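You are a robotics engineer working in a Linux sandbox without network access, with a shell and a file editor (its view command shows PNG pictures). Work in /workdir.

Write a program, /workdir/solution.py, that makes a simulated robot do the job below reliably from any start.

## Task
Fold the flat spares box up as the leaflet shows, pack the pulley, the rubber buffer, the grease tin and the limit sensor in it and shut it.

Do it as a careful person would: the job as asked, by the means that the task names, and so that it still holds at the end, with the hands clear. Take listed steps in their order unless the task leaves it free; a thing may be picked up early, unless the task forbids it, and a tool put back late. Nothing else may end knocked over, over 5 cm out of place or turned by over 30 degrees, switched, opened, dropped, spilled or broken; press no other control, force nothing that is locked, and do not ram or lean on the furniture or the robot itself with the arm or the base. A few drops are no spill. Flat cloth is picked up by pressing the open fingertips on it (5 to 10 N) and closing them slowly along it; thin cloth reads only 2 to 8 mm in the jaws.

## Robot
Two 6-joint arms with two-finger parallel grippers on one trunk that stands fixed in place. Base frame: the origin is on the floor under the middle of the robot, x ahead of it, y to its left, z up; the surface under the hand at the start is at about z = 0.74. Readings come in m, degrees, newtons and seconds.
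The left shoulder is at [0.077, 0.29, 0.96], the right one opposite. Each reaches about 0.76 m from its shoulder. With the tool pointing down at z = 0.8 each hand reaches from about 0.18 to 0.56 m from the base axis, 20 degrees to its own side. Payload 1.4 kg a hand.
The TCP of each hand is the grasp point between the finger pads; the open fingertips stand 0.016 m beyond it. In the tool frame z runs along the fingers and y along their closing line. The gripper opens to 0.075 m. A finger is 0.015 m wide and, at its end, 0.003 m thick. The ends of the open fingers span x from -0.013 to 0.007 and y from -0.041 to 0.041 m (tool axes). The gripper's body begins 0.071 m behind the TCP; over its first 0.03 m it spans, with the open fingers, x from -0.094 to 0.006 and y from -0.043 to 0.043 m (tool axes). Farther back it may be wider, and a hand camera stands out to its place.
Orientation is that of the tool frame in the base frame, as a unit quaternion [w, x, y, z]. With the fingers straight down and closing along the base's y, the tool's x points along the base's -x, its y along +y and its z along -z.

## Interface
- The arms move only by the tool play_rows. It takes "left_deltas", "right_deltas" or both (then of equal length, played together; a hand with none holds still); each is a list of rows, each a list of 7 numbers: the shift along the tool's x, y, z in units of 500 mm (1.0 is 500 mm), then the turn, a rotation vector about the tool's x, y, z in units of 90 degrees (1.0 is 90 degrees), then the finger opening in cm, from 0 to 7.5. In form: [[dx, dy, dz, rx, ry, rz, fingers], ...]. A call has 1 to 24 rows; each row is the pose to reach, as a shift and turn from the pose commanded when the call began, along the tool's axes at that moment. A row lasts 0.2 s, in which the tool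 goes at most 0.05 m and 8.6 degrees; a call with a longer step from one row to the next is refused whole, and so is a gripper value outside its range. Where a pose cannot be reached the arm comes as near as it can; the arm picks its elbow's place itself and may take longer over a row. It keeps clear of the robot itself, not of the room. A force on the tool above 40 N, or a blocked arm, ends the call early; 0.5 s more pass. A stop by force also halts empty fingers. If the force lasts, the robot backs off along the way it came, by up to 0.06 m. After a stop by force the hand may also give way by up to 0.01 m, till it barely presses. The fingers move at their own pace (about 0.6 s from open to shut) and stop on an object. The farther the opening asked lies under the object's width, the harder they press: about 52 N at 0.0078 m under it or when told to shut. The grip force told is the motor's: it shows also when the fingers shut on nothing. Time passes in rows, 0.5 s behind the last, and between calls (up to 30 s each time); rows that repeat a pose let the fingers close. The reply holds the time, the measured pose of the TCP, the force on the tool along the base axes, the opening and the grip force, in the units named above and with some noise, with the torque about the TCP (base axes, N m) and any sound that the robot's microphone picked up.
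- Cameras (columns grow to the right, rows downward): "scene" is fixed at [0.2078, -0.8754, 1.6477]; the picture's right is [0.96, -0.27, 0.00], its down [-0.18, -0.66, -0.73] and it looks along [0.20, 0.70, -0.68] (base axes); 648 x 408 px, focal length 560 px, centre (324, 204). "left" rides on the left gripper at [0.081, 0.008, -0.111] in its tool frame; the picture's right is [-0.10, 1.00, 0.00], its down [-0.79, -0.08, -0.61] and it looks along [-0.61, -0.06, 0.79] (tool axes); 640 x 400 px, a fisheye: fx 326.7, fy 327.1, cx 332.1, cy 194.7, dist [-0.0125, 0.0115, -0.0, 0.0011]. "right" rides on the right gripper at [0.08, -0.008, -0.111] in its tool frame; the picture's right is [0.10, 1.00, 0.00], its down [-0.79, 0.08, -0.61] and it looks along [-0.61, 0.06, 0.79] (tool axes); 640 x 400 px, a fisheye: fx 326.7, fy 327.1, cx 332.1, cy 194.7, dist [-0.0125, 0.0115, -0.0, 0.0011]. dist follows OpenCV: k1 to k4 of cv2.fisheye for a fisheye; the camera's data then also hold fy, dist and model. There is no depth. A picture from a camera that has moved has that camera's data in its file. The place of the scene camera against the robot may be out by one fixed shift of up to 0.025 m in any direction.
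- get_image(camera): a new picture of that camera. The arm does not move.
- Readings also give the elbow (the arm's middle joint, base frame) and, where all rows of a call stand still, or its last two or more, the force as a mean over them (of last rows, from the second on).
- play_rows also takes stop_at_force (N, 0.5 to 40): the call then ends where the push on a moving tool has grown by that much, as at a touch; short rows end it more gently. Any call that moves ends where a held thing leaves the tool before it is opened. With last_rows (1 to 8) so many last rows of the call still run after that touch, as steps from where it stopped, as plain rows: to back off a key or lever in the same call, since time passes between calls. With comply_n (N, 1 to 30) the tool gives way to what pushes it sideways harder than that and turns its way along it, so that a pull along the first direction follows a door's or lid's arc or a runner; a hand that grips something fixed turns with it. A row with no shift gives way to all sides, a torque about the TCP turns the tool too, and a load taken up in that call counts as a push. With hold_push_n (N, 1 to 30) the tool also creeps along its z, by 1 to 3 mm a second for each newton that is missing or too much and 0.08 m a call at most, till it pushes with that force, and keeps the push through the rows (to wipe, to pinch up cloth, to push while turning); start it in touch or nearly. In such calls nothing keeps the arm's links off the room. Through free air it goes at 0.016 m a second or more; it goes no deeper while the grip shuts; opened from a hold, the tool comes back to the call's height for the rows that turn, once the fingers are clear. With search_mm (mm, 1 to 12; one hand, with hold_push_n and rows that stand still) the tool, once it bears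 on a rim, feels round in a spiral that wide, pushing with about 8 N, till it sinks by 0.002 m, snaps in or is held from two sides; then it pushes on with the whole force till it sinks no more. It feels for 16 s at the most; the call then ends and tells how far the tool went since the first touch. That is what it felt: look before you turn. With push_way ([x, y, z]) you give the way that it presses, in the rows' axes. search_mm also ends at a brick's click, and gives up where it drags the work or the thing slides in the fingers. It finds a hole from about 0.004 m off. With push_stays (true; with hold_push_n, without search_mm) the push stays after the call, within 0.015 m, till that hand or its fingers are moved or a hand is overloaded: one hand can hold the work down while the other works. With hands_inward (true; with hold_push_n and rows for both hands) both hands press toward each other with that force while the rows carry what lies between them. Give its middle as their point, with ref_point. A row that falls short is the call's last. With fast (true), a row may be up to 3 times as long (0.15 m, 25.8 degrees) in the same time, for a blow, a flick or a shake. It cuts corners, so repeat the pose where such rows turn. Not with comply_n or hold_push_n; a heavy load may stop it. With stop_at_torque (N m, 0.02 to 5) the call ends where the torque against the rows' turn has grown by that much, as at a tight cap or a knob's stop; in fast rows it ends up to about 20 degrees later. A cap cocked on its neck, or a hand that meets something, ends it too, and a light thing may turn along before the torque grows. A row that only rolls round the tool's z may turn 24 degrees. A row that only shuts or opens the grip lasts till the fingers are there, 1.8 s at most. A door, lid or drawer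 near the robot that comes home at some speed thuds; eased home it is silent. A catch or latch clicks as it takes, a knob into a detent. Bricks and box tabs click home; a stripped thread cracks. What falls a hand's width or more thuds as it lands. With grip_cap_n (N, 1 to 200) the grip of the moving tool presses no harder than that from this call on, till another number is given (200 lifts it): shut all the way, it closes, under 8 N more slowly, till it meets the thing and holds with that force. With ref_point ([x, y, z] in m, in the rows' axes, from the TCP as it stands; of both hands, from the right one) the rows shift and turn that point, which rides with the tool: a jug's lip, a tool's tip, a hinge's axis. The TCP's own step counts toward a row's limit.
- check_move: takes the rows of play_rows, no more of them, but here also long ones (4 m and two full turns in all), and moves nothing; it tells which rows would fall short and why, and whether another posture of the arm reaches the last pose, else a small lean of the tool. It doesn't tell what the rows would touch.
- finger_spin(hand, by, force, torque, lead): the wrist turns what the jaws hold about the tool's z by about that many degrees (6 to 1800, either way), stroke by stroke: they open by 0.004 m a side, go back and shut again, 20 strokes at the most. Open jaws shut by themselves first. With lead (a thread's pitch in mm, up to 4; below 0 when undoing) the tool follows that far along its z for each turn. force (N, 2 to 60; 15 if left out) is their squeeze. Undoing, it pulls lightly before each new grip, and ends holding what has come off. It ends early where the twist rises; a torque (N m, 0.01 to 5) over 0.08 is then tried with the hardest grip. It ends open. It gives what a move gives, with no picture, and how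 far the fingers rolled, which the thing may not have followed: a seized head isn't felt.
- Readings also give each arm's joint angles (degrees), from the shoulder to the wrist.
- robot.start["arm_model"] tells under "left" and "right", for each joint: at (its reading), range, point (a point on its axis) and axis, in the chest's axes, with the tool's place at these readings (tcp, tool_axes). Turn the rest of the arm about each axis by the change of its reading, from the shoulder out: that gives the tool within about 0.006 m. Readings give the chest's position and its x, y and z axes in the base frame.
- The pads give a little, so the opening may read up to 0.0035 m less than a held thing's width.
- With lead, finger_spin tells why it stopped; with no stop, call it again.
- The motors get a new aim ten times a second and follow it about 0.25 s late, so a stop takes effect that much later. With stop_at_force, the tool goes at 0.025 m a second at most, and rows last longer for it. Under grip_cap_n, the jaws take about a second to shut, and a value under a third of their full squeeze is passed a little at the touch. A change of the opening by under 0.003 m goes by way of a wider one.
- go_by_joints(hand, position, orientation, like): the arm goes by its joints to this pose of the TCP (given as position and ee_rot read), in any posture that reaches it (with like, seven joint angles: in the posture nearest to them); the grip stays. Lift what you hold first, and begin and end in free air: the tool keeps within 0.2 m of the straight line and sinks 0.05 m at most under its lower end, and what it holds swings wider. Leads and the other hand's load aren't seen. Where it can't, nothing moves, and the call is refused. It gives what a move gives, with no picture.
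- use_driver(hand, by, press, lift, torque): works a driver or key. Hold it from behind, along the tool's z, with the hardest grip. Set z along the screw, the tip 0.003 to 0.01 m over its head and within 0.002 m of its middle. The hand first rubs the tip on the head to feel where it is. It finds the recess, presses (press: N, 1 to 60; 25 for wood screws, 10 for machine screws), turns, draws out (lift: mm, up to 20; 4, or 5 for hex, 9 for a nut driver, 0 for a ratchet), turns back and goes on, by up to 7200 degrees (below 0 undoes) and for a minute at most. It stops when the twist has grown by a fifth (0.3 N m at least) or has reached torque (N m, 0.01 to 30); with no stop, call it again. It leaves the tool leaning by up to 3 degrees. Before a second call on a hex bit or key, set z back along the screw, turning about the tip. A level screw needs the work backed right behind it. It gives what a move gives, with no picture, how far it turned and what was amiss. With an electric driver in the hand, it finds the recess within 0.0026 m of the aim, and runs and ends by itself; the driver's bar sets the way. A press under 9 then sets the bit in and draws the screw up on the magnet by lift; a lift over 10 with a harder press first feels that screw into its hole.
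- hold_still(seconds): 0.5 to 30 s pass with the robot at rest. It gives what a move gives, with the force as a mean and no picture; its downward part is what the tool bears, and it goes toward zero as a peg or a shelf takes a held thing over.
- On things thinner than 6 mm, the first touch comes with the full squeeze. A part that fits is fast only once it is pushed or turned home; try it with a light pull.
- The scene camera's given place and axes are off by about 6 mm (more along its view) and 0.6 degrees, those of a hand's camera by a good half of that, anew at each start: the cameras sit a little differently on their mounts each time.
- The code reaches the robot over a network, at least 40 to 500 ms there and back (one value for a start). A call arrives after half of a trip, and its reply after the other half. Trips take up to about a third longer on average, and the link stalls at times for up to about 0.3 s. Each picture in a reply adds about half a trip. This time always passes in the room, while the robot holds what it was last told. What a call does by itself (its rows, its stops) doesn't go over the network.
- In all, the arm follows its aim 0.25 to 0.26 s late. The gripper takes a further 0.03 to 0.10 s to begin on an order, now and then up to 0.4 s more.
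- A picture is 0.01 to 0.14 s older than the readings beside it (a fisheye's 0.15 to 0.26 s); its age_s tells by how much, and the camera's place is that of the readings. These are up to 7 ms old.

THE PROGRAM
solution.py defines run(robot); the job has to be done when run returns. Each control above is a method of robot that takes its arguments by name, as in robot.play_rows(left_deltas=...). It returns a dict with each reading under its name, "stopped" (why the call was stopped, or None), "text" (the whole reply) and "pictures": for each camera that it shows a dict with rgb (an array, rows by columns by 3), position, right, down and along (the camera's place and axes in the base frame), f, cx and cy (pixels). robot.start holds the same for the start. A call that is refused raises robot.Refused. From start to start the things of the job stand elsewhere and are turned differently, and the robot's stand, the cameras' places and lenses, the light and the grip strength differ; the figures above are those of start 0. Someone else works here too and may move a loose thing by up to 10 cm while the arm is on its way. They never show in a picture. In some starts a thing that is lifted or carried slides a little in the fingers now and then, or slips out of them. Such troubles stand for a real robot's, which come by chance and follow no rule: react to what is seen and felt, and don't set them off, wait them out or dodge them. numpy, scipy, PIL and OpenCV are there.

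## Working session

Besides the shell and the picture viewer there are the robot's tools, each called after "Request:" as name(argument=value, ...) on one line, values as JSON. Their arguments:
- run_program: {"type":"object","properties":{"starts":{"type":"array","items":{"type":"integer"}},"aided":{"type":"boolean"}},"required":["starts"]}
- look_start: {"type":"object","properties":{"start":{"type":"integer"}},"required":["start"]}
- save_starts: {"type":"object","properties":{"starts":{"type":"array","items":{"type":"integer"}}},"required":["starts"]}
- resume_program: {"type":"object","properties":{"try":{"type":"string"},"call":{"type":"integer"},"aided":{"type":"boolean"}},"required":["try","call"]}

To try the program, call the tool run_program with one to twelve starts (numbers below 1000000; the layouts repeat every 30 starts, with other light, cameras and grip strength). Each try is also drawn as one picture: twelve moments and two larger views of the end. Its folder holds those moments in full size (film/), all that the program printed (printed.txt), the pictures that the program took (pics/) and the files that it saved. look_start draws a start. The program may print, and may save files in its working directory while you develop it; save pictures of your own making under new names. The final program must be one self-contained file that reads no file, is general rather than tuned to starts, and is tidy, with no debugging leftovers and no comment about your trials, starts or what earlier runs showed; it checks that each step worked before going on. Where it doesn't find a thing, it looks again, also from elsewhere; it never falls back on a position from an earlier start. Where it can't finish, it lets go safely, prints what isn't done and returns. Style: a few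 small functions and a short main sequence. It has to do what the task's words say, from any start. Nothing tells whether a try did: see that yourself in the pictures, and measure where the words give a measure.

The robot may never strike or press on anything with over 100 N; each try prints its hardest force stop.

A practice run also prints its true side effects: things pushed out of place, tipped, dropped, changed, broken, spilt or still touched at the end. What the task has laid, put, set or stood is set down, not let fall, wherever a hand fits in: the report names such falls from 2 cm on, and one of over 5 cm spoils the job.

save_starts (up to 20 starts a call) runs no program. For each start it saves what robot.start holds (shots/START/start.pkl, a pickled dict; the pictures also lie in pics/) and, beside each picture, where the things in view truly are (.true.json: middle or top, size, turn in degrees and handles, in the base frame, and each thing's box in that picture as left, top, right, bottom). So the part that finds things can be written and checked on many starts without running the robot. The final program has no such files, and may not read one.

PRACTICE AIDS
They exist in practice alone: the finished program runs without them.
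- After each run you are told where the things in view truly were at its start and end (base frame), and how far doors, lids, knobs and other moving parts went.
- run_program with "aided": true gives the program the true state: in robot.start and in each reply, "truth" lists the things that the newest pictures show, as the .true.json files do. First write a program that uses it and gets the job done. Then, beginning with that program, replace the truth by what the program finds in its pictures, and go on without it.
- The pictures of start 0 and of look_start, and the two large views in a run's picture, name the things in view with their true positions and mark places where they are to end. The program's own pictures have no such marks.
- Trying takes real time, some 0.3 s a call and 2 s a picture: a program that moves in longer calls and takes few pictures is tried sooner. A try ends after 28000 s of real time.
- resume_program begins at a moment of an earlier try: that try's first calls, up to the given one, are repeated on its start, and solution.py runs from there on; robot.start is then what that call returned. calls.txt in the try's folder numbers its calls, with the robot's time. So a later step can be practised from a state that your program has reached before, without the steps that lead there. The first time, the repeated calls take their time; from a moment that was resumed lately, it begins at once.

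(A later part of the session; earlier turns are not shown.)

```bash
cd /workdir && cat mk.sh && wc -l src/*.py && cat src/a_base.py src/b_see.py
```

```text
#!/bin/bash
# mk.sh 'python lines for run'  (no argument: the final program)
cd /workdir
if [ -z "$1" ]; then cat src/[a-g]_*.py > solution.py; else cat src/[a-g]_*.py src/zcoll.py src/zdev.py > solution.py; echo "$1" >> solution.py; fi
python3 -m py_compile solution.py
  316 src/a_base.py
  261 src/b_see.py
  115 src/c_parts.py
  165 src/d_work.py
  102 src/e_carry.py
  466 src/f_fold.py
  164 src/g_shut.py
   24 src/zcoll.py
  132 src/zdev.py
 1745 total
"""Folds the flat spares box as its leaflet shows, packs the four parts in it and shuts it.

The hand cameras follow the outline of a hinged model of the box. The same fit calibrates the arms, whose
readings are some degrees off. Lengths are in metres, forces in newtons and the card's angles in degrees.
"""
import re
from collections import namedtuple

import cv2
import numpy as np
from numpy.linalg import inv, norm
from scipy.spatial.transform import Rotation


class Mishap(Exception):
    """Something went otherwise than planned."""


# ---------------------------------------------------------------- geometry

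def pose(place=(0, 0, 0), axes=np.eye(3)):
    T = np.eye(4)
    T[:3, :3], T[:3, 3] = axes, place
    return T


def shift(x=0., y=0., z=0.):
    return pose((x, y, z))


def rotation(vector):
    return cv2.Rodrigues(np.array(vector, float))[0]


def rotvec(axes):
    return Rotation.from_matrix(axes).as_rotvec()


def rx(degrees):
    return pose(axes=rotation([np.radians(degrees), 0, 0]))


def ry(degrees):
    return pose(axes=rotation([0, np.radians(degrees), 0]))


def rz(degrees):
    return pose(axes=rotation([0, 0, np.radians(degrees)]))


def cos(degrees):
    return np.cos(np.radians(degrees))


def sin(degrees):
    return np.sin(np.radians(degrees))


def bearing(vector):
    return np.degrees(np.arctan2(vector[1], vector[0]))


def twist(six):
    return pose(six[:3], rotation(six[3:]))


def apply(T, points):
    return np.asarray(points, float) @ T[:3, :3].T + T[:3, 3]


def between(A, B, share):
    turn = rotvec(A[:3, :3].T @ B[:3, :3])
    return pose(A[:3, 3] + share * (B[:3, 3] - A[:3, 3]), A[:3, :3] @ rotation(share * turn))


def steps(A, B, length, degrees):
    """How many steps of at most this length and turn lead from one pose to another."""
    turn = np.degrees(norm(rotvec(A[:3, :3].T @ B[:3, :3])))
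    return max(1, int(np.ceil(max(norm(A[:3, 3] - B[:3, 3]) / length, turn / degrees))))


TABLE = .74
UP = np.array([0, 0, 1.])
DOWN = np.diag([-1., 1, -1, 1])     # fingers down, closing along y, camera toward the robot
TIP = shift(z=.016)


# ---------------------------------------------------------------- the arms

JOINTS = [0, 1, 3, 4, 5, 6]                             # those of the seven readings that move
STIFFNESS = np.array([250, 300, 300, 40, 12, 10.])      # of the joints' control, N m / rad
FLEX = np.array([0, .0006, .0005, .011, .014, 0])       # that the motors don't read, rad / N m
FRICTION = np.radians([.06, .2, .1, .38, .6, .65])      # by how much each joint trails its command
CAMERAS = {'left': twist([.0805, .0079, -.1119, -.4966, -.5482, 1.6015]),
           'right': twist([.0804, -.0079, -.1114, -.5338, -.4839, 1.4151])}

# An arm's errors: joint offsets, place of its foot, seat of its camera, flex, and what is left near the last posture.
OFFSET, FOOT, SEAT, SAG, LOCAL = (slice(i, i + 6) for i in range(0, 30, 6))
ARM_DOUBT = np.r_[[.04] * 6, [.006] * 3, [.01] * 3, .002, .002, .004, [.003] * 3,
                  1e-4, .001, .001, .008, .012, .012, [.003] * 6]

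# Where the fingertips are to be, their opening, the force they are to exert, and the least number of rows to take.
Way = namedtuple('Way', 'tip grip force rows', defaults=(0., np.zeros(3), 1))


class Arm:
    """The kinematics of one arm, and what it was last told."""

    def __init__(self, name, start, errors):
        model, chest = start['arm_model'][name], np.array([0, 0, start['chest position'][2]])
        self.name, self.side, self.errors = name, 1 if name == 'left' else -1, errors
        self.zero, self.limits = np.radians(model['at'])[JOINTS], np.radians(model['range'])[JOINTS]
        self.points, self.axes = np.array(model['point'])[JOINTS] + chest, np.array(model['axis'])[JOINTS]
        self.axes /= norm(self.axes, axis=1)[:, None]
        self.tool = pose(model['tcp'] + chest, Rotation.from_matrix(np.transpose(model['tool_axes'])).as_matrix())
        self.limits[2, 0] = np.radians(16)      # the elbow stays short of straight
        self.errors[SAG] = FLEX
        self.read(start)
        self.commanded, self.in_step, self.slack = self.reading, True, np.zeros(6)
        self.way = Way(self.tip(), self.width)

    def read(self, reply):
        w, x, y, z = reply[self.name + '_ee_rot']
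        self.reading = pose(reply[self.name + '_position'], Rotation.from_quat([x, y, z, w]).as_matrix())
        self.q = self.solve(self.reading, np.radians(reply[self.name + '_joint angles'])[JOINTS])[0]
        self.width = reply[self.name + '_grip_width']

    def chain(self, q):
        """The tool's pose, and each joint's axis with a point on it."""
        T, points, axes = np.eye(4), np.zeros((6, 3)), np.zeros((6, 3))
        for i, (point, axis) in enumerate(zip(self.points, self.axes)):
            points[i], axes[i] = apply(T, point), T[:3, :3] @ axis
            turn = rotation(axis * (q[i] - self.zero[i]))
            T = T @ pose(point - turn @ point, turn)
        return T @ self.tool, axes, points

    def solve(self, goal, q):
        """The joint angles for a pose of the tool, and by how much they miss it."""
        for _ in range(60):
            T, axes, points = self.chain(q)
            miss = np.r_[goal[:3, 3] - T[:3, 3], .2 * rotvec(goal[:3, :3] @ T[:3, :3].T)]
            if norm(miss) < 2e-5:
                break
            J = np.c_[np.cross(axes, T[:3, 3] - points), .2 * axes]
            step = np.linalg.solve(J @ J.T + (2e-5 + .1 * norm(miss)) * np.eye(6), J @ miss)
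            q, before = np.clip(q + step * min(1, .4 / abs(step).max()), *self.limits.T), q
            if norm(q - before) < 1e-4:
                break
        return q, norm(miss)

    def posture(self, tip, q):
        return self.solve(inv(self.foot()) @ tip @ inv(TIP), q)

    def reaches(self, tip):
        return self.posture(tip, self.zero)[1] < .001

    def bearing(self, place):
        return bearing(place - self.points[0])

    def weight(self, q):
        """The torques of gravity at the joints."""
        T, axes, p = self.chain(q)
        centres = np.array([p[0], (p[1] + p[2]) / 2, (p[2] + p[3]) / 2, (p[3] + p[4]) / 2, p[5], apply(T, [-.04, 0, -.09])])
        masses = np.array([0, 1.47, .98, .47, .4, .7])
        levers = np.cumsum((masses[:, None] * centres)[::-1], 0)[::-1] - np.cumsum(masses[::-1])[::-1, None] * p
        return (axes * np.cross(levers, -9.81 * UP)).sum(1)

    def foot(self):
        return pose(self.points[0]) @ twist(self.errors[FOOT]) @ pose(-self.points[0])

    def unread(self, weight):
        return self.errors[OFFSET] + self.errors[LOCAL] + self.errors[SAG] * weight

    def hand(self, q, weight):
        """Where the unloaded tool truly is at these readings."""
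        return self.foot() @ self.chain(q + self.unread(weight))[0]

    def tip(self):
        return self.hand(self.q, self.weight(self.q)) @ TIP

    def lag(self):
        """How far the fingertips trail their way point, with the flex under the force that they exert."""
        T, axes, points = self.chain(self.q)
        levers = np.cross(axes, (T @ TIP)[:3, 3] - points)
        return (self.way.tip - self.tip())[:3, 3] + (FLEX * (levers @ self.way.force)) @ levers

    def command(self, tip, force, before):
        """The pose to command so that the fingertips get to their place and push with this force."""
        q = self.posture(tip, before)[0]
        self.slack = np.clip(self.slack + 4 * (q - before), -FRICTION, FRICTION)
        T, axes, points = self.chain(q)
        torque = np.cross(axes, (T @ TIP)[:3, 3] - points) @ force
        aim = q + self.slack + torque * (1 / STIFFNESS + FLEX) - self.unread(self.weight(q))
        return self.chain(np.clip(aim, *(self.limits + [.02, -.02]).T))[0], q

    def rows(self, ways, speed):
        """The way points as one pose to command and one finger opening for each row."""
        rows, before = [], self.commanded
        q = self.posture(self.way.tip, self.q)[0]
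        for way in ways:
            last, self.way = self.way, way
            count = max(way.rows, steps(last.tip, way.tip, speed * .2, 8))
            for s in np.arange(1, count + 1) / count:
                T, q = self.command(between(last.tip, way.tip, s), (1 - s) * last.force + s * way.force, q)
                parts = steps(before, T, .048, 8.4)
                rows += [(between(before, T, (k + 1) / parts), (1 - s) * last.grip + s * way.grip) for k in range(parts)]
                before = T
        return rows

    def delta(self, T, grip):
        step = inv(self.commanded) @ T
        return np.r_[step[:3, 3] / .5, rotvec(step[:3, :3]) / (np.pi / 2), np.clip(grip * 100, 0, 7.5)].tolist()


# ---------------------------------------------------------------- the box

CARD = .0026

# In the blank's frame: y points to the front wall, x to the side far from the robot. Heading is the way from the
# crease to the free edge. The outline is that of the far half, or of the far one of a pair.
Panel = namedtuple('Panel', 'parent crease heading length outline')
PANELS = {
    'base': Panel(None, (0, 0), 0, 0, [(.0715, .0765), (.0715, -.0765)]),
    'front wall': Panel('base', (0, .0765), 90, .0471, [(.0728, .1236), (.0728, .0765)]),
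    'wall top': Panel('front wall', (0, .1236), 90, .0527, [(.068, .1305), (.068, .1236)]),
    'inner wall': Panel('wall top', (0, .1305), 90, .0458, [(.021, .1763), (.022, .1792), (.055, .1792), (.056, .1763),
                                                           (.067, .1763), (.067, .1305)]),
    'back wall': Panel('base', (0, -.0765), -90, .0471, [(.0728, -.0765), (.0728, -.1236)]),
    'lid': Panel('back wall', (0, -.1236), -90, .143, [(.0675, -.1236), (.0675, -.2666)]),
    'flap': Panel('lid', (0, -.2666), -90, .0385, [(.0624, -.2666), (.0514, -.3051)]),
    'far side': Panel('base', (.0715, 0), 0, .0472, [(.0715, .0732), (.1187, .0732), (.1187, -.0732), (.0715, -.0732)]),
    'far front ear': Panel('far side', (.0955, .0732), 90, .0606, [(.0745, .0732), (.0745, .1338), (.1063, .1338),
                                                                  (.1169, .115), (.1169, .0732)]),
    'far back ear': Panel('far side', (.0955, -.0732), -90, .0545, [(.074, -.0732), (.074, -.1277), (.1065, -.1277),
                                                                   (.1168, -.108), (.1168, -.0732)]),
    'far wing': Panel('lid', (.067, -.1953), 0, .0392, [(.067, -.128), (.0753, -.1302), (.0875, -.1416), (.099, -.1574),
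                                                       (.1062, -.1735), (.1062, -.245), (.067, -.26)]),
}


def complete(panels):
    """Adds the near halves and the near ones of each pair."""
    for name, panel in list(panels.items()):
        mirror = [(-x, y) for x, y in panel.outline]
        if name.startswith('far'):
            parent, (x, y) = panel.parent.replace('far', 'near'), panel.crease
            panels[name.replace('far', 'near')] = Panel(parent, (-x, y), 180 - panel.heading, panel.length, mirror)
        else:
            panels[name] = panel._replace(outline=panel.outline + mirror[::-1])


def sample_outlines():
    """Points some 4 mm apart round each panel: the panel's number, the point and the direction of its edge."""
    samples = []
    for number, panel in enumerate(PANELS.values()):
        corners = np.c_[panel.outline, np.zeros(len(panel.outline))]
        for a, b in zip(corners, np.roll(corners, -1, 0)):
            count = round(norm(b - a) / .004)
            samples += [(number, a + (b - a) * (k + .5) / count, (b - a) / norm(b - a)) for k in range(count) if count > 1]
    return map(np.array, zip(*samples))


complete(PANELS)
OWNERS, POINTS, TANGENTS = sample_outlines()
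FACES = np.stack([POINTS, POINTS + CARD * UP])
# For each crease, a frame with x along it, y along the unfolded panel and z the way that it folds.
CREASES = {name: shift(*panel.crease, CARD / 2) @ rz(panel.heading - 90) for name, panel in PANELS.items()}
# The state of the box. The inner wall's angle is the roll over both creases of the wall top.
STATE = ['x', 'y', 'heading'] + [name for name in PANELS if name not in ('base', 'wall top')]


def split_roll(roll):
    """Shares the inner wall's roll between its two creases: the first gives more readily, till the top lies on the ears."""
    top = min(.75 * roll, 92)
    return top, roll - top


class Box:
    """Where the box lies and how far each crease is folded."""

    def __init__(self, state):
        self.state = state

    def __getitem__(self, name):
        return self.state[STATE.index(name)]

    def __setitem__(self, name, value):
        self.state[STATE.index(name)] = value

    def update(self, angles):
        for name, angle in dict(angles).items():
            self[name] = angle

    @property
    def pose(self):
        return shift(self['x'], self['y'], TABLE) @ rz(self['heading'])

    def lies_at(self, place, within):
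        off = inv(place) @ self.pose
        return norm(off[:2, 3]) < within and abs(bearing(off[:, 0])) < 400 * within

    def motions(self, changed=()):
        """For each panel, the motion from the blank's frame to where it is, or would be with some angles changed."""
        motions, angles = {'base': self.pose}, {**dict(zip(STATE, self.state)), **dict(changed)}
        angles['wall top'], angles['inner wall'] = split_roll(angles['inner wall'])
        for name, panel in list(PANELS.items())[1:]:
            motions[name] = motions[panel.parent] @ CREASES[name] @ rx(angles[name]) @ inv(CREASES[name])
        return motions

    def crease(self, name, changed=()):
        return self.motions(changed)[PANELS[name].parent] @ CREASES[name]

    def place(self, points, owners=OWNERS):
        """Where these points of the blank are now."""
        motions = np.array(list(self.motions().values()))[owners]
        return np.einsum('nij,...nj->...ni', motions[:, :3, :3], points) + motions[:, :3, 3]


# ---------------------------------------------------------------- seeing

TABLE_COLOUR, GRIPPER_COLOUR = np.array([.82, 1, .905]), np.array([1, 1, 1.025])
GRIPPER = np.s_[345:395, 230:430]       # where the gripper's grey body shows in its camera's picture
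# The outline of an open finger in the tool's frame: (y, z) along its outer edge and (x, z) along its inner one.
FINGER_OUTER = np.array([(3.4, 14), (4.1, 10), (4.9, 4), (6.5, -2), (7, -8), (9.1, -14), (12.5, -22), (15.8, -30),
                         (19.1, -38)]) / 1000
FINGER_INNER = np.array([(-4.1, 14), (-5.5, 10), (-10.6, 4), (-17.9, -2), (-25.1, -10), (-29.4, -18), (-33.1, -26),
                         (-38, -34)]) / 1000


def pixels(image, uv):
    """The image's values at these places; zero outside it."""
    places = np.float32(uv).reshape(len(uv), -1, 2)
    return cv2.remap(image, places, None, cv2.INTER_LINEAR).reshape(uv.shape[:-1] + image.shape[2:])


def across(tangents):
    return tangents[:, ::-1] * [1, -1] / (norm(tangents, axis=1)[:, None] + 1e-9)


def balanced(rgb):
    """The picture without its colour cast: roughly by the grey gripper, then finely by the green table."""
    grey = rgb[GRIPPER].mean((0, 1)) + .5
    rgb *= GRIPPER_COLOUR * grey[1] / grey
    table = rgb[rgb[..., 0] < .93 * rgb[..., 1] - 3]
    if len(table) > 3000:
        rgb *= TABLE_COLOUR / np.median(table / table[:, 1:2], 0)
    return rgb


class View:
    """A hand camera's picture, with the posture that it was taken in."""

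    def __init__(self, arm, picture):
        self.arm, self.lens, self.q, self.width, self.weight = arm, picture, arm.q, arm.width, arm.weight(arm.q)
        self.rgb = balanced(cv2.GaussianBlur(np.float32(picture['rgb']), (0, 0), .8))
        red, green, blue = cv2.split(self.rgb)
        self.hue = (red - green) / (red + green + 20)
        is_card = (self.hue > .04) & (self.hue < .2) & (blue > .5 * green)
        self.card = np.float32(is_card) - (self.hue < -.045)        # 1 on card, -1 on the table, else 0

    def camera(self):
        return self.arm.hand(self.q, self.weight) @ CAMERAS[self.arm.name] @ twist(self.arm.errors[SEAT])

    def project(self, points, camera=None):
        x, y, z = np.moveaxis(apply(inv(self.camera() if camera is None else camera), points), -1, 0)
        radius = np.hypot(x, y) + 1e-9
        angle = np.minimum(np.arctan2(radius, z), 1.8)
        scale = angle * np.polyval([*self.lens['dist'][::-1], 1], angle ** 2) / radius
        return np.stack([self.lens['cx'] + self.lens['f'] * scale * x, self.lens['cy'] + self.lens['fy'] * scale * y], -1)

    def silhouette(self, outlines):
        mask = np.zeros(self.card.shape, np.uint8)
        for face in np.int32(outlines * 8):
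            for polygon in np.split(face, np.flatnonzero(np.diff(OWNERS)) + 1):
                cv2.fillPoly(mask, [polygon], 1, shift=3)
        return mask

    def overlap(self, points):
        """The pixels of card, less those of table, that a box with these outline points would cover."""
        return self.card[self.silhouette(self.project(points)) > 0].sum()

    def contour(self, box):
        """The model's outer contour: points of the blank, their panels, their pixels and the normals there."""
        outlines = self.project(box.place(FACES))
        mask = self.silhouette(outlines)
        tangents = self.project(box.place(POINTS + .004 * TANGENTS)) - outlines[0]
        index = np.tile(np.flatnonzero(norm(tangents, axis=1) > 1.5), 2)
        normals = across(tangents[index]) * np.repeat([1, -1], len(index) // 2)[:, None]
        face = (outlines[:, index] * normals).sum(2).argmax(0)
        uv = outlines[face, index]
        if not len(uv):
            return uv, uv, uv, uv
        outer = ~pixels(mask, uv[:, None] + normals[:, None] * np.c_[[2.5, 5, 9]]).any(1)
        outer &= (uv > 4).all(1) & (uv < np.array(mask.shape[::-1]) - 5).all(1)
        return FACES[face, index][outer], OWNERS[index][outer], uv[outer], normals[outer]


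def find_edges(image, sides, uv, normals, reach):
    """How far along each normal the image falls off, with `sides` positive before and negative after; NaN if nowhere."""
    offsets = np.arange(-reach - 3, reach + 3.1, .5)
    lines = uv[:, None] + normals[:, None] * offsets[:, None]
    values, signs = pixels(image, lines), pixels(sides, lines)
    fall = values[:, 4:-8] - values[:, 8:-4]
    score = fall * (signs[:, :-12] > .5) * (signs[:, 12:] < -.5) * np.exp(-.5 * (offsets[6:-6] / reach) ** 2)
    best = score.argmax(1)
    near = np.take_along_axis(fall, np.clip(best[:, None] + np.arange(-3, 4), 0, fall.shape[1] - 1), 1)
    near = np.maximum(near - .5 * near.max(1, keepdims=True), 1e-9)
    return np.where(score.max(1) > .03, offsets[6:-6][best] + near @ np.arange(-1.5, 2, .5) / near.sum(1), np.nan)


class Tracker:
    """A Kalman filter over the errors of both arms and the state of the box."""
    ARMS = {'left': slice(0, 30), 'right': slice(30, 60)}
    BOX = slice(60, None)

    def __init__(self):
        self.state = np.zeros(60 + len(STATE))
        self.spread = np.diag(np.r_[ARM_DOUBT, ARM_DOUBT, np.ones(len(STATE))] ** 2)
        self.box, self.postures = Box(self.state[self.BOX]), dict.fromkeys(self.ARMS, 0)
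        self.fast = set()       # the panels that can no longer move

    def doubt_box(self, place, angles):
        """Drops what is known of the box but its present estimate."""
        angles = [.05 if name in self.fast else angle for name, angle in zip(STATE[3:], angles)]
        self.spread[self.BOX] = self.spread[:, self.BOX] = 0
        self.spread[self.BOX, self.BOX] = np.diag(np.r_[place, place, 400 * place, angles] ** 2)

    def doubt_posture(self, view):
        """The local part of an arm's errors fades as its joints turn."""
        name = view.arm.name
        local, kept = np.arange(60)[self.ARMS[name]][LOCAL], np.exp(-.1 - norm(view.q - self.postures[name]))
        self.postures[name] = view.q
        self.state[local] *= kept
        self.spread[local] *= kept
        self.spread[:, local] *= kept
        self.spread[local, local] += (1 - kept ** 2) * ARM_DOUBT[LOCAL] ** 2

    def update(self, predict, normals, offsets, prior, noise):
        """One robust Gauss-Newton step toward the edges found. Gives the state's covariance after it."""
        found = np.isfinite(offsets)
        now, doubts = predict(), np.sqrt(np.diag(self.spread))
        slopes = np.zeros((found.sum(), len(self.state)))
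        for i, step in enumerate(doubts * .01):
            self.state[i] += step
            slopes[:, i] = ((predict() - now) * normals).sum(1)[found] / step
            self.state[i] -= step
        offsets = misfit = offsets[found]
        misfit, offsets = misfit * .3, offsets + slopes @ (self.state - prior)
        for _ in range(4):
            weighted = slopes.T / (noise ** 2 + (2 * misfit) ** 2)
            spread = np.linalg.solve(np.eye(len(prior)) + self.spread @ weighted @ slopes, self.spread)
            self.state[:] = prior + spread @ weighted @ offsets
            misfit = offsets - slopes @ (self.state - prior)
        return (spread + spread.T) / 2

    def seat_camera(self, view):
        """Finds how the camera sits on the hand from the outline of the open fingers."""
        half, points, tangents, outward = view.width / 2, [], [], []
        for side in (1, -1):
            outer = [(.006, side * (half + y), z) for y, z in FINGER_OUTER]
            inner = [(x, side * half, z) for x, z in FINGER_INNER]
            points += outer + inner
            tangents += [*np.gradient(outer, axis=0), *np.gradient(inner, axis=0)]
            outward += [(0, side * .001, 0)] * len(outer) + [(-.001, 0, 0)] * len(inner)

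        def predict(aside=0):
            return view.project(np.add(points, aside), CAMERAS[view.arm.name] @ twist(view.arm.errors[SEAT]))

        normals = across(predict(np.array(tangents) * .1) - predict())
        normals *= np.sign(((predict(outward) - predict()) * normals).sum(1))[:, None]
        dark, prior = -np.log(view.rgb.max(2) + 8), self.state.copy()
        sides = np.sign(dark - cv2.blur(dark, (11, 11)))
        for reach in (14, 8, 4, 2):
            offsets = find_edges(dark / 4, sides, predict(), normals, reach)
            spread = self.update(predict, normals, offsets, prior, max(1, reach / 3))
        self.spread = spread

    def follow(self, view, reaches=(20, 10, 5, 3)):
        """Fits the model to the edges between card and table. Gives the share of its contour that then agrees."""
        prior, spread = self.state.copy(), self.spread
        for reach in reaches:
            points, owners, uv, normals = view.contour(self.box)
            if len(uv) < 10:
                return 0
            offsets = find_edges(view.hue, view.card, uv, normals, reach)
            spread = self.update(lambda: view.project(self.box.place(points, owners)), normals, offsets, prior,
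                                 max(1.2, reach / 3))
        self.spread = spread
        return self.agreement(view)

    def agreement(self, view):
        _, _, uv, normals = view.contour(self.box)
        if not len(uv):
            return 0
        inside, outside = (pixels(view.card, uv + normals * step) for step in (-2.5, 2.5))
        right, wrong = ((inside > .5) & (outside < -.5)).sum(), ((inside < -.5) | (outside > .5)).sum()
        return right / (right + wrong + 2)

    def scan(self, views, name, values, pull=0.):
        """Sets one figure of the box to the value at which it best covers the card; `pull` favours the present one."""
        present, scores = self.box[name], []
        for value in values:
            self.box[name] = value
            points = self.box.place(FACES)
            scores.append(sum(view.overlap(points) for view in views) - pull * abs(value - present))
        self.box[name] = values[np.argmax(scores)]
        return max(scores)

    def search(self, views, scale=1.):
        """Shifts and turns the box to where it best covers the card."""
        for step in scale * np.array([.04, .015, .015, .005]):
            for name, unit in (('y', 1), ('x', 1), ('heading', 300)):
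                score = self.scan(views, name, self.box[name] + step * unit * np.arange(-3, 4))
        return score

    def calibrate(self, views):
        """Finds the flat blank and fits the arms' errors to all views of it. Tells whether they agree."""
        tries, before = [], (self.state.copy(), self.spread.copy())
        for heading in range(-180, 180, 60):
            self.box.state[:3] = .35 - .06 * sin(heading), .06 * cos(heading), heading
            tries.append((self.search(views[:4]), *self.box.state[:3]))
        for _, *place in sorted(tries, reverse=True):       # end for end, the blank covers much the same
            self.box.state[:3] = place
            self.doubt_box(.03, np.full(len(STATE) - 3, .3))
            for view in sorted(views, key=lambda view: -view.overlap(self.box.place(FACES))):
                self.doubt_posture(view)
                self.follow(view, (40, 20, 10, 5, 3))
            if self.confirmed(views, .85, before):
                return True
        return False

    def recover(self, views):
        """Finds the box again after it may have been moved or bent. Tells whether the views then agree."""
        tries, before = [], (self.state.copy(), self.spread.copy())
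        guesses = [{'heading': self.box['heading'] + turn} for turn in (0, -30, 30)]
        if self.box['flap'] > 20:
            guesses += [{'back wall': back, 'lid': lid, 'flap': 50} for back, lid in ((10, 0), (20, 40), (50, 50), (89, 91))]
        for guess in guesses:
            self.state[:] = before[0]
            self.box.update(guess)
            tries.append((self.search(views), *self.box.state))
        self.box.state[:] = max(tries)[1:]
        for _ in range(2):
            for name in [name for name in STATE[3:] if name not in self.fast]:
                self.scan(views, name, np.arange(0, 121 if name == 'inner wall' else 96, 5.), 6)
            self.search(views, .2)
        self.doubt_box(.01, [8 if self.box[name] > 3 else 3 for name in STATE[3:]])
        for view in views:
            self.doubt_posture(view)
            self.follow(view, (12, 6, 3))
        return self.confirmed(views, .75, before)

    def confirmed(self, views, share, before):
        """Whether the views agree with the fit; if not, it is undone."""
        if np.median([self.agreement(view) for view in views]) > share:
            return True
        self.state[:], self.spread = before[0], before[1].copy()
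        return False

    def track(self, view, moved):
        """Follows the box into a new view, searching more widely as long as it doesn't agree."""
        if len(view.contour(self.box)[0]) < 20:
            return True
        self.doubt_posture(view)
        self.doubt_box(.004, [10 if name in moved else 3 if self.box[name] > 5 else .7 for name in STATE[3:]])
        state, spread = self.state.copy(), self.spread
        for scale in (0, .3, 1):
            if scale:
                self.search([view], scale)
            self.follow(view, (16, 8))
            for name in moved:
                self.scan([view], name, self.box[name] + np.arange(-90, 40, 3)[::-1].clip(-self.box[name]), 12)
            self.state[:60], self.spread = state[:60], spread
            if self.follow(view, (8, 4, 3)) > .75:
                return True
            self.state[:], self.spread = state, spread
        return False
```

```bash
cd /workdir && cat src/c_parts.py src/d_work.py
```

```text
# ---------------------------------------------------------------- the parts and the table

# Length and width of its coloured part, the heights at which that may begin and at which it ends, and its colour
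# test on the logarithms of red and blue against green and on the brightness against the table's.
Part = namedtuple('Part', 'length width feet top test')
PARTS = {
    'grease tin': Part(.04, .039, [.012], .018, lambda red, blue, light: (blue < -.5) & (red < .5)),
    'limit sensor': Part(.04, .023, [0], .017, lambda red, blue, light: (red > .5) & (blue > -.25)),
    'rubber buffer': Part(.034, .032, [0], .014, lambda red, blue, light: (light < .55) & (abs(red) < .25) & (blue > -.2)),
    'pulley': Part(.036, .034, [0, .007, .015], .018, lambda red, blue, light: (light > .55) & (abs(red) < .12) & (blue > -.07)),
}
Sighting = namedtuple('Sighting', 'score place heading')

CELL = .002
GRID = np.stack(np.meshgrid(np.arange(.06, .8, CELL), np.arange(-.56, .56, CELL), [TABLE], indexing='ij'), -1)[:, :, 0]


def distances(place):
    return norm(GRID[..., :2] - place[:2], axis=2)


def disc(size):
    return cv2.getStructuringElement(cv2.MORPH_ELLIPSE, (size, size))


def blobs(mask):
    """The patches of a mask, without its pinholes and thin lines, parted from what they touch or jut out of."""
    mask = cv2.morphologyEx(np.uint8(mask), cv2.MORPH_CLOSE, np.ones((3, 3), np.uint8))
    cv2.fillPoly(mask, cv2.findContours(mask, cv2.RETR_EXTERNAL, cv2.CHAIN_APPROX_SIMPLE)[0], 1)
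    mask = cv2.morphologyEx(mask, cv2.MORPH_TOPHAT, np.ones((1, 41), np.uint8))
    count, labels = cv2.connectedComponents(cv2.erode(mask, disc(9)))
    return (cv2.dilate(np.uint8(labels == label), disc(9)) > 0 for label in range(1, count))


def footprint(cells, smear):
    """Width, length and heading of the thing that covers these cells when its height smears it along a vector."""
    hull = cv2.convexHull(np.float32((cells - cells.mean(0)) * 1000))
    area, shape = cv2.intersectConvexConvex(hull, hull + np.float32(smear * 900))
    if area < 50:
        return .001, .001, 0
    m = cv2.moments(shape)
    spans, directions = np.linalg.eigh(np.array([[m['mu20'], m['mu11']], [m['mu11'], m['mu02']]]) / m['m00'])
    return *(.004 * np.sqrt(spans) + CELL / 2), bearing(directions[:, 1])


def sightings(view, name):
    return [seen for foot in PARTS[name].feet for seen in patches(view, name, foot)]


def is_roller(light, tint, blob, top, distance):
    """Guide rollers are as large as the pulley, but a warmer white and with a dark hub, which blurs from afar."""
    hub = cv2.blur(light, (5, 5))[distances(top) < .009].min() / np.percentile(light[blob], 75)
    return hub + 4 * np.median(tint[blob]) < .42 + .5 * distance


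def patches(view, name, foot):
    """The patches in a view that look like this part, scored by size, surroundings and nearness."""
    part, found, eye = PARTS[name], [], view.camera()[:3, 3]
    uv = view.project(GRID + (foot + part.top) / 2 * UP)
    red, green, blue = cv2.split(pixels(view.rgb, uv) + 4)
    ground = np.float32(abs(pixels(view.card, uv)) > .5)
    light = green * cv2.blur(ground, (61, 61)) / (cv2.blur(green * ground, (61, 61)) + 1e-3)
    for blob in blobs(part.test(np.log(red / green), np.log(blue / green), light) & (green > 4.5)):
        place = GRID[blob].mean(0)
        distance, smear = norm(place - eye), (place - eye)[:2] / (eye[2] - TABLE) * (part.top - foot)
        width, length, heading = footprint(GRID[blob][:, :2], smear)
        misfit = max(abs(np.log([width / part.width, length / part.length])))
        if misfit > .25 or distance > .52:
            continue
        if name == 'pulley' and is_roller(light, np.log(blue / red), blob, place[:2] + smear / 2, distance):
            continue
        around = ground[abs(distances(place) - (part.length + norm(smear)) / 2 - .0095) < .0035].mean()
        if around > .5:
            found.append(Sighting(around - 2 * misfit - distance, place, heading))
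    return found


def free_table(views, box, parts):
    """The cells of the table that hold nothing but its yellow tape, the blank and the parts."""
    green, tape = np.zeros((2, *GRID.shape[:2]), np.uint8)
    for view in views:
        uv = view.project(GRID)
        colours = pixels(view.rgb, uv)
        green |= pixels(view.card, uv) < -.5
        tape |= (colours[..., 2] < .6 * colours[..., 1] - 5) & (colours[..., 0] < 1.4 * colours[..., 1])
    green = cv2.morphologyEx(green, cv2.MORPH_OPEN, disc(9))
    tape = cv2.dilate(cv2.morphologyEx(tape, cv2.MORPH_OPEN, np.ones((21, 1), np.uint8)), disc(11))
    table = cv2.fillConvexPoly(np.zeros_like(green), cv2.convexHull(cv2.findNonZero(green)), 1)
    ours = covered(box, box.pose, .012) | np.any([distances(part.place) < .045 for part in parts.values()], 0)
    return table & cv2.morphologyEx(green | tape | ours, cv2.MORPH_CLOSE, disc(3))


def covered(box, place, margin):
    """The cells within a margin of the box if it lay at this place."""
    points = apply(place @ inv(box.pose), box.place(POINTS))
    cells = np.int32((points - GRID[0, 0])[:, 1::-1] / CELL + .5)
    outside = cv2.fillConvexPoly(np.ones(GRID.shape[:2], np.uint8), cv2.convexHull(cells), 0)
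    return cv2.distanceTransform(outside, cv2.DIST_L2, 5) * CELL <= margin


def room_in(free, near, far, right, left):
    """The cells that have this much free table on their four sides."""
    near, far, right, left = (int(length / CELL) for length in (near, far, right, left))
    return cv2.erode(np.uint8(free), np.ones((near + far + 1, right + left + 1), np.uint8), anchor=(right, near),
                     borderValue=0) > 0


def nearest_room(free, wish, *margins):
    """The place nearest to the one wished for that has these margins of free table."""
    room = room_in(free, *margins)
    if not room.any():
        raise Mishap('there is no room on the table')
    return GRID[room][distances(wish)[room].argmin()]


# ---------------------------------------------------------------- moving and looking

class Worker:
    """Both arms with their cameras, and what is known of the box, the parts and the table."""

    def __init__(self, robot):
        self.robot, self.tracker = robot, Tracker()
        self.left, self.right = self.arms = [Arm(name, robot.start, self.tracker.state[errors])
                                             for name, errors in Tracker.ARMS.items()]
        self.box, self.parts, self.packed, self.sounds = self.tracker.box, {}, {}, ''
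        self.free = self.station = None      # the free table, and where the box was last put

    def note(self, reply):
        for arm in self.arms:
            arm.read(reply)
        self.sounds += reply['text']
        return reply

    def stopped(self):
        """After a stop both arms are told to stay where they are."""
        for arm in self.arms:
            arm.commanded, arm.way, arm.in_step = arm.reading, Way(arm.tip(), arm.way.grip), False
        return Mishap('a move was stopped')

    def move(self, plans, speed=.2, settle=1, **options):
        """Takes the arms through their way points together."""
        paths = {arm: arm.rows(ways, speed) for arm, ways in plans.items()}
        rows = [{arm: path[min(k, len(path) - 1)] for arm, path in paths.items()}
                for k in range(max(map(len, paths.values())) + settle)]
        upsets = 0
        while rows:
            batch = [row for row in rows[:24] if len(row) == len(rows[0])]
            deltas = {arm.name + '_deltas': [arm.delta(*row[arm]) for row in batch] for arm in batch[0]}
            reply = self.note(self.robot.play_rows(**deltas, **options))
            cut = re.search(r'(?:stopped in|out of reach[^:]*:) row (\d+)', reply['text'])
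            played, upsets = int(cut[1]) if cut else len(batch), upsets + bool(cut or reply['stopped'])
            rows, last = rows[played:], batch[played - 1]
            for arm in last:
                arm.commanded = last[arm][0]
                arm.in_step &= arm.name + ' hand out of reach' not in reply['text']
            if upsets > 8 or reply['stopped'] and 'left the tool' not in reply['text']:
                raise self.stopped()
            if reply['stopped']:        # card that springs off a finger stops both arms too: take up their aims again
                aims = {arm: last.get(arm, (arm.commanded, arm.way.grip)) for arm in self.arms}
                count = max(2, *(steps(arm.reading, T, .048, 8.4) for arm, (T, _) in aims.items()))
                rows = [{arm: (between(arm.reading, T, (k + 1) / count), grip) for arm, (T, grip) in aims.items()}
                        for k in range(count)] + rows
                for arm in self.arms:
                    arm.commanded, arm.in_step = arm.reading, False

    def hover(self, arm, ways, **options):
        """A move that ends in free air. Rows are relative, so after a stop or a shortfall the pose is given in full."""
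        self.move({arm: ways}, **options)
        if not arm.in_step or norm(arm.lag()) > .007 and arm.reaches(ways[-1].tip):
            T, q = arm.command(ways[-1].tip, np.zeros(3), arm.q)
            x, y, z, w = Rotation.from_matrix(T[:3, :3]).as_quat()
            try:
                reply = self.robot.go_by_joints(hand=arm.name, position=T[:3, 3].tolist(), orientation=[w, x, y, z],
                                                like=np.insert(np.degrees(q), 2, 0).tolist())
            except self.robot.Refused:
                return
            if self.note(reply)['stopped']:
                raise self.stopped()
            arm.commanded, arm.way, arm.in_step = T, ways[-1], True

    def go(self, arm, way, height=.075, **options):
        """To a way point in free air; a long way leads over everything lower than `height`."""
        ways = []
        if norm((arm.way.tip - way.tip)[:2, 3]) > .04:
            ways = [raised(end, TABLE + height - end.tip[2, 3]) for end in (arm.way, way) if end.tip[2, 3] < TABLE + height]
        self.hover(arm, ways + [way], **options)

    def park(self, arm):
        self.go(arm, Way(shift(.32, arm.side * .24, TABLE + .2) @ DOWN, arm.way.grip))

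    def braced(self, arm, ways, **options):
        """One hand works while the other, which holds the box down, pushes back."""
        holder = self.left if arm is self.right else self.right
        held = holder.way
        return self.move({arm: ways, holder: [Way(held.tip, held.grip, held.force * UP - .7 * way.force * (1 - UP), way.rows)
                                              for way in ways]}, **options)

    def view(self, arm):
        return View(arm, self.robot.get_image(camera=arm.name)['pictures'][arm.name])

    def look(self, arm, expected=()):
        """Brings the model up to date with a new picture; `expected` gives the angles that were just changed."""
        self.box.update(expected)
        if not self.tracker.track(self.view(arm), expected) or not self.box.lies_at(self.station, .03):
            raise Mishap('the box is not where it should be')


def raised(way, height):
    return Way(shift(z=height) @ way.tip, way.grip)


def backed(way, length):
    """The way point drawn back along the fingers."""
    return Way(way.tip @ shift(z=-length), way.grip)


def insist(what, done, act, tries=3):
    """Acts until a check holds."""
    for _ in range(tries):
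        if done():
            return
        act()
    if not done():
        raise Mishap(what)


# Where the left hand looks from, mirrored for the right: x, y, height, heading, lean.
VIEWPOINTS = [(.24, .16, .22, 0, -3), (.36, .15, .22, 0, 5), (.47, .18, .19, 0, 24), (.38, .16, .14, -65, 5)]
CLOSER_VIEWPOINTS = [(.42, .13, .15, 0, 6), (.44, .3, .15, 0, 10), (.53, .14, .15, 0, 28), (.54, .28, .15, 0, 30)]


def leaning(place, heading, lean):
    """The hand's pose with the fingers leaning toward a heading."""
    return pose(place) @ rz(heading) @ ry(-lean) @ DOWN


def look_around(bot, viewpoints):
    views = []
    for x, y, height, heading, lean in viewpoints:
        tips = {arm: leaning((x, arm.side * y, TABLE + height), arm.side * heading, lean) for arm in bot.arms}
        bot.move({arm: [raised(arm.way, max(0, TABLE + .13 - arm.way.tip[2, 3])), Way(tips[arm], .075)] for arm in tips})
        views += [bot.view(arm) for arm in bot.arms]
    return views


def loose_parts(bot):
    return [name for name in PARTS if name not in bot.packed]


def note_parts(bot, views, names):
    """Notes where these parts are. Gives those that the views don't show."""
    found = {name: [seen for view in views for seen in sightings(view, name)] for name in names}
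    bot.parts.update({name: max(seen, key=lambda s: s.score) for name, seen in found.items() if seen})
    return [name for name in names if not found[name]]


def find_parts(bot, names):
    """Looks from more and more places till all these parts are seen clearly."""
    views, unseen = [], names
    for viewpoint in VIEWPOINTS[1:3] + CLOSER_VIEWPOINTS:
        if unseen or any(bot.parts[name].score < .2 for name in names):
            views += look_around(bot, [viewpoint])
            unseen = note_parts(bot, views, names)
    if unseen:
        raise Mishap('not found: ' + ', '.join(unseen))


def survey(bot):
    """Calibrates the arms on the flat blank, and finds the parts and the free table."""
    views = look_around(bot, VIEWPOINTS)
    for view in views[2:6]:
        bot.tracker.seat_camera(view)
    if not bot.tracker.calibrate(views):
        views = look_around(bot, [(x + .03, y + .08, *rest) for x, y, *rest in VIEWPOINTS])
        if not bot.tracker.calibrate(views):
            raise Mishap('the flat box was not found')
    find_parts(bot, note_parts(bot, views, PARTS))
    bot.free, bot.station = free_table(views, bot.box, bot.parts), bot.box.pose
```

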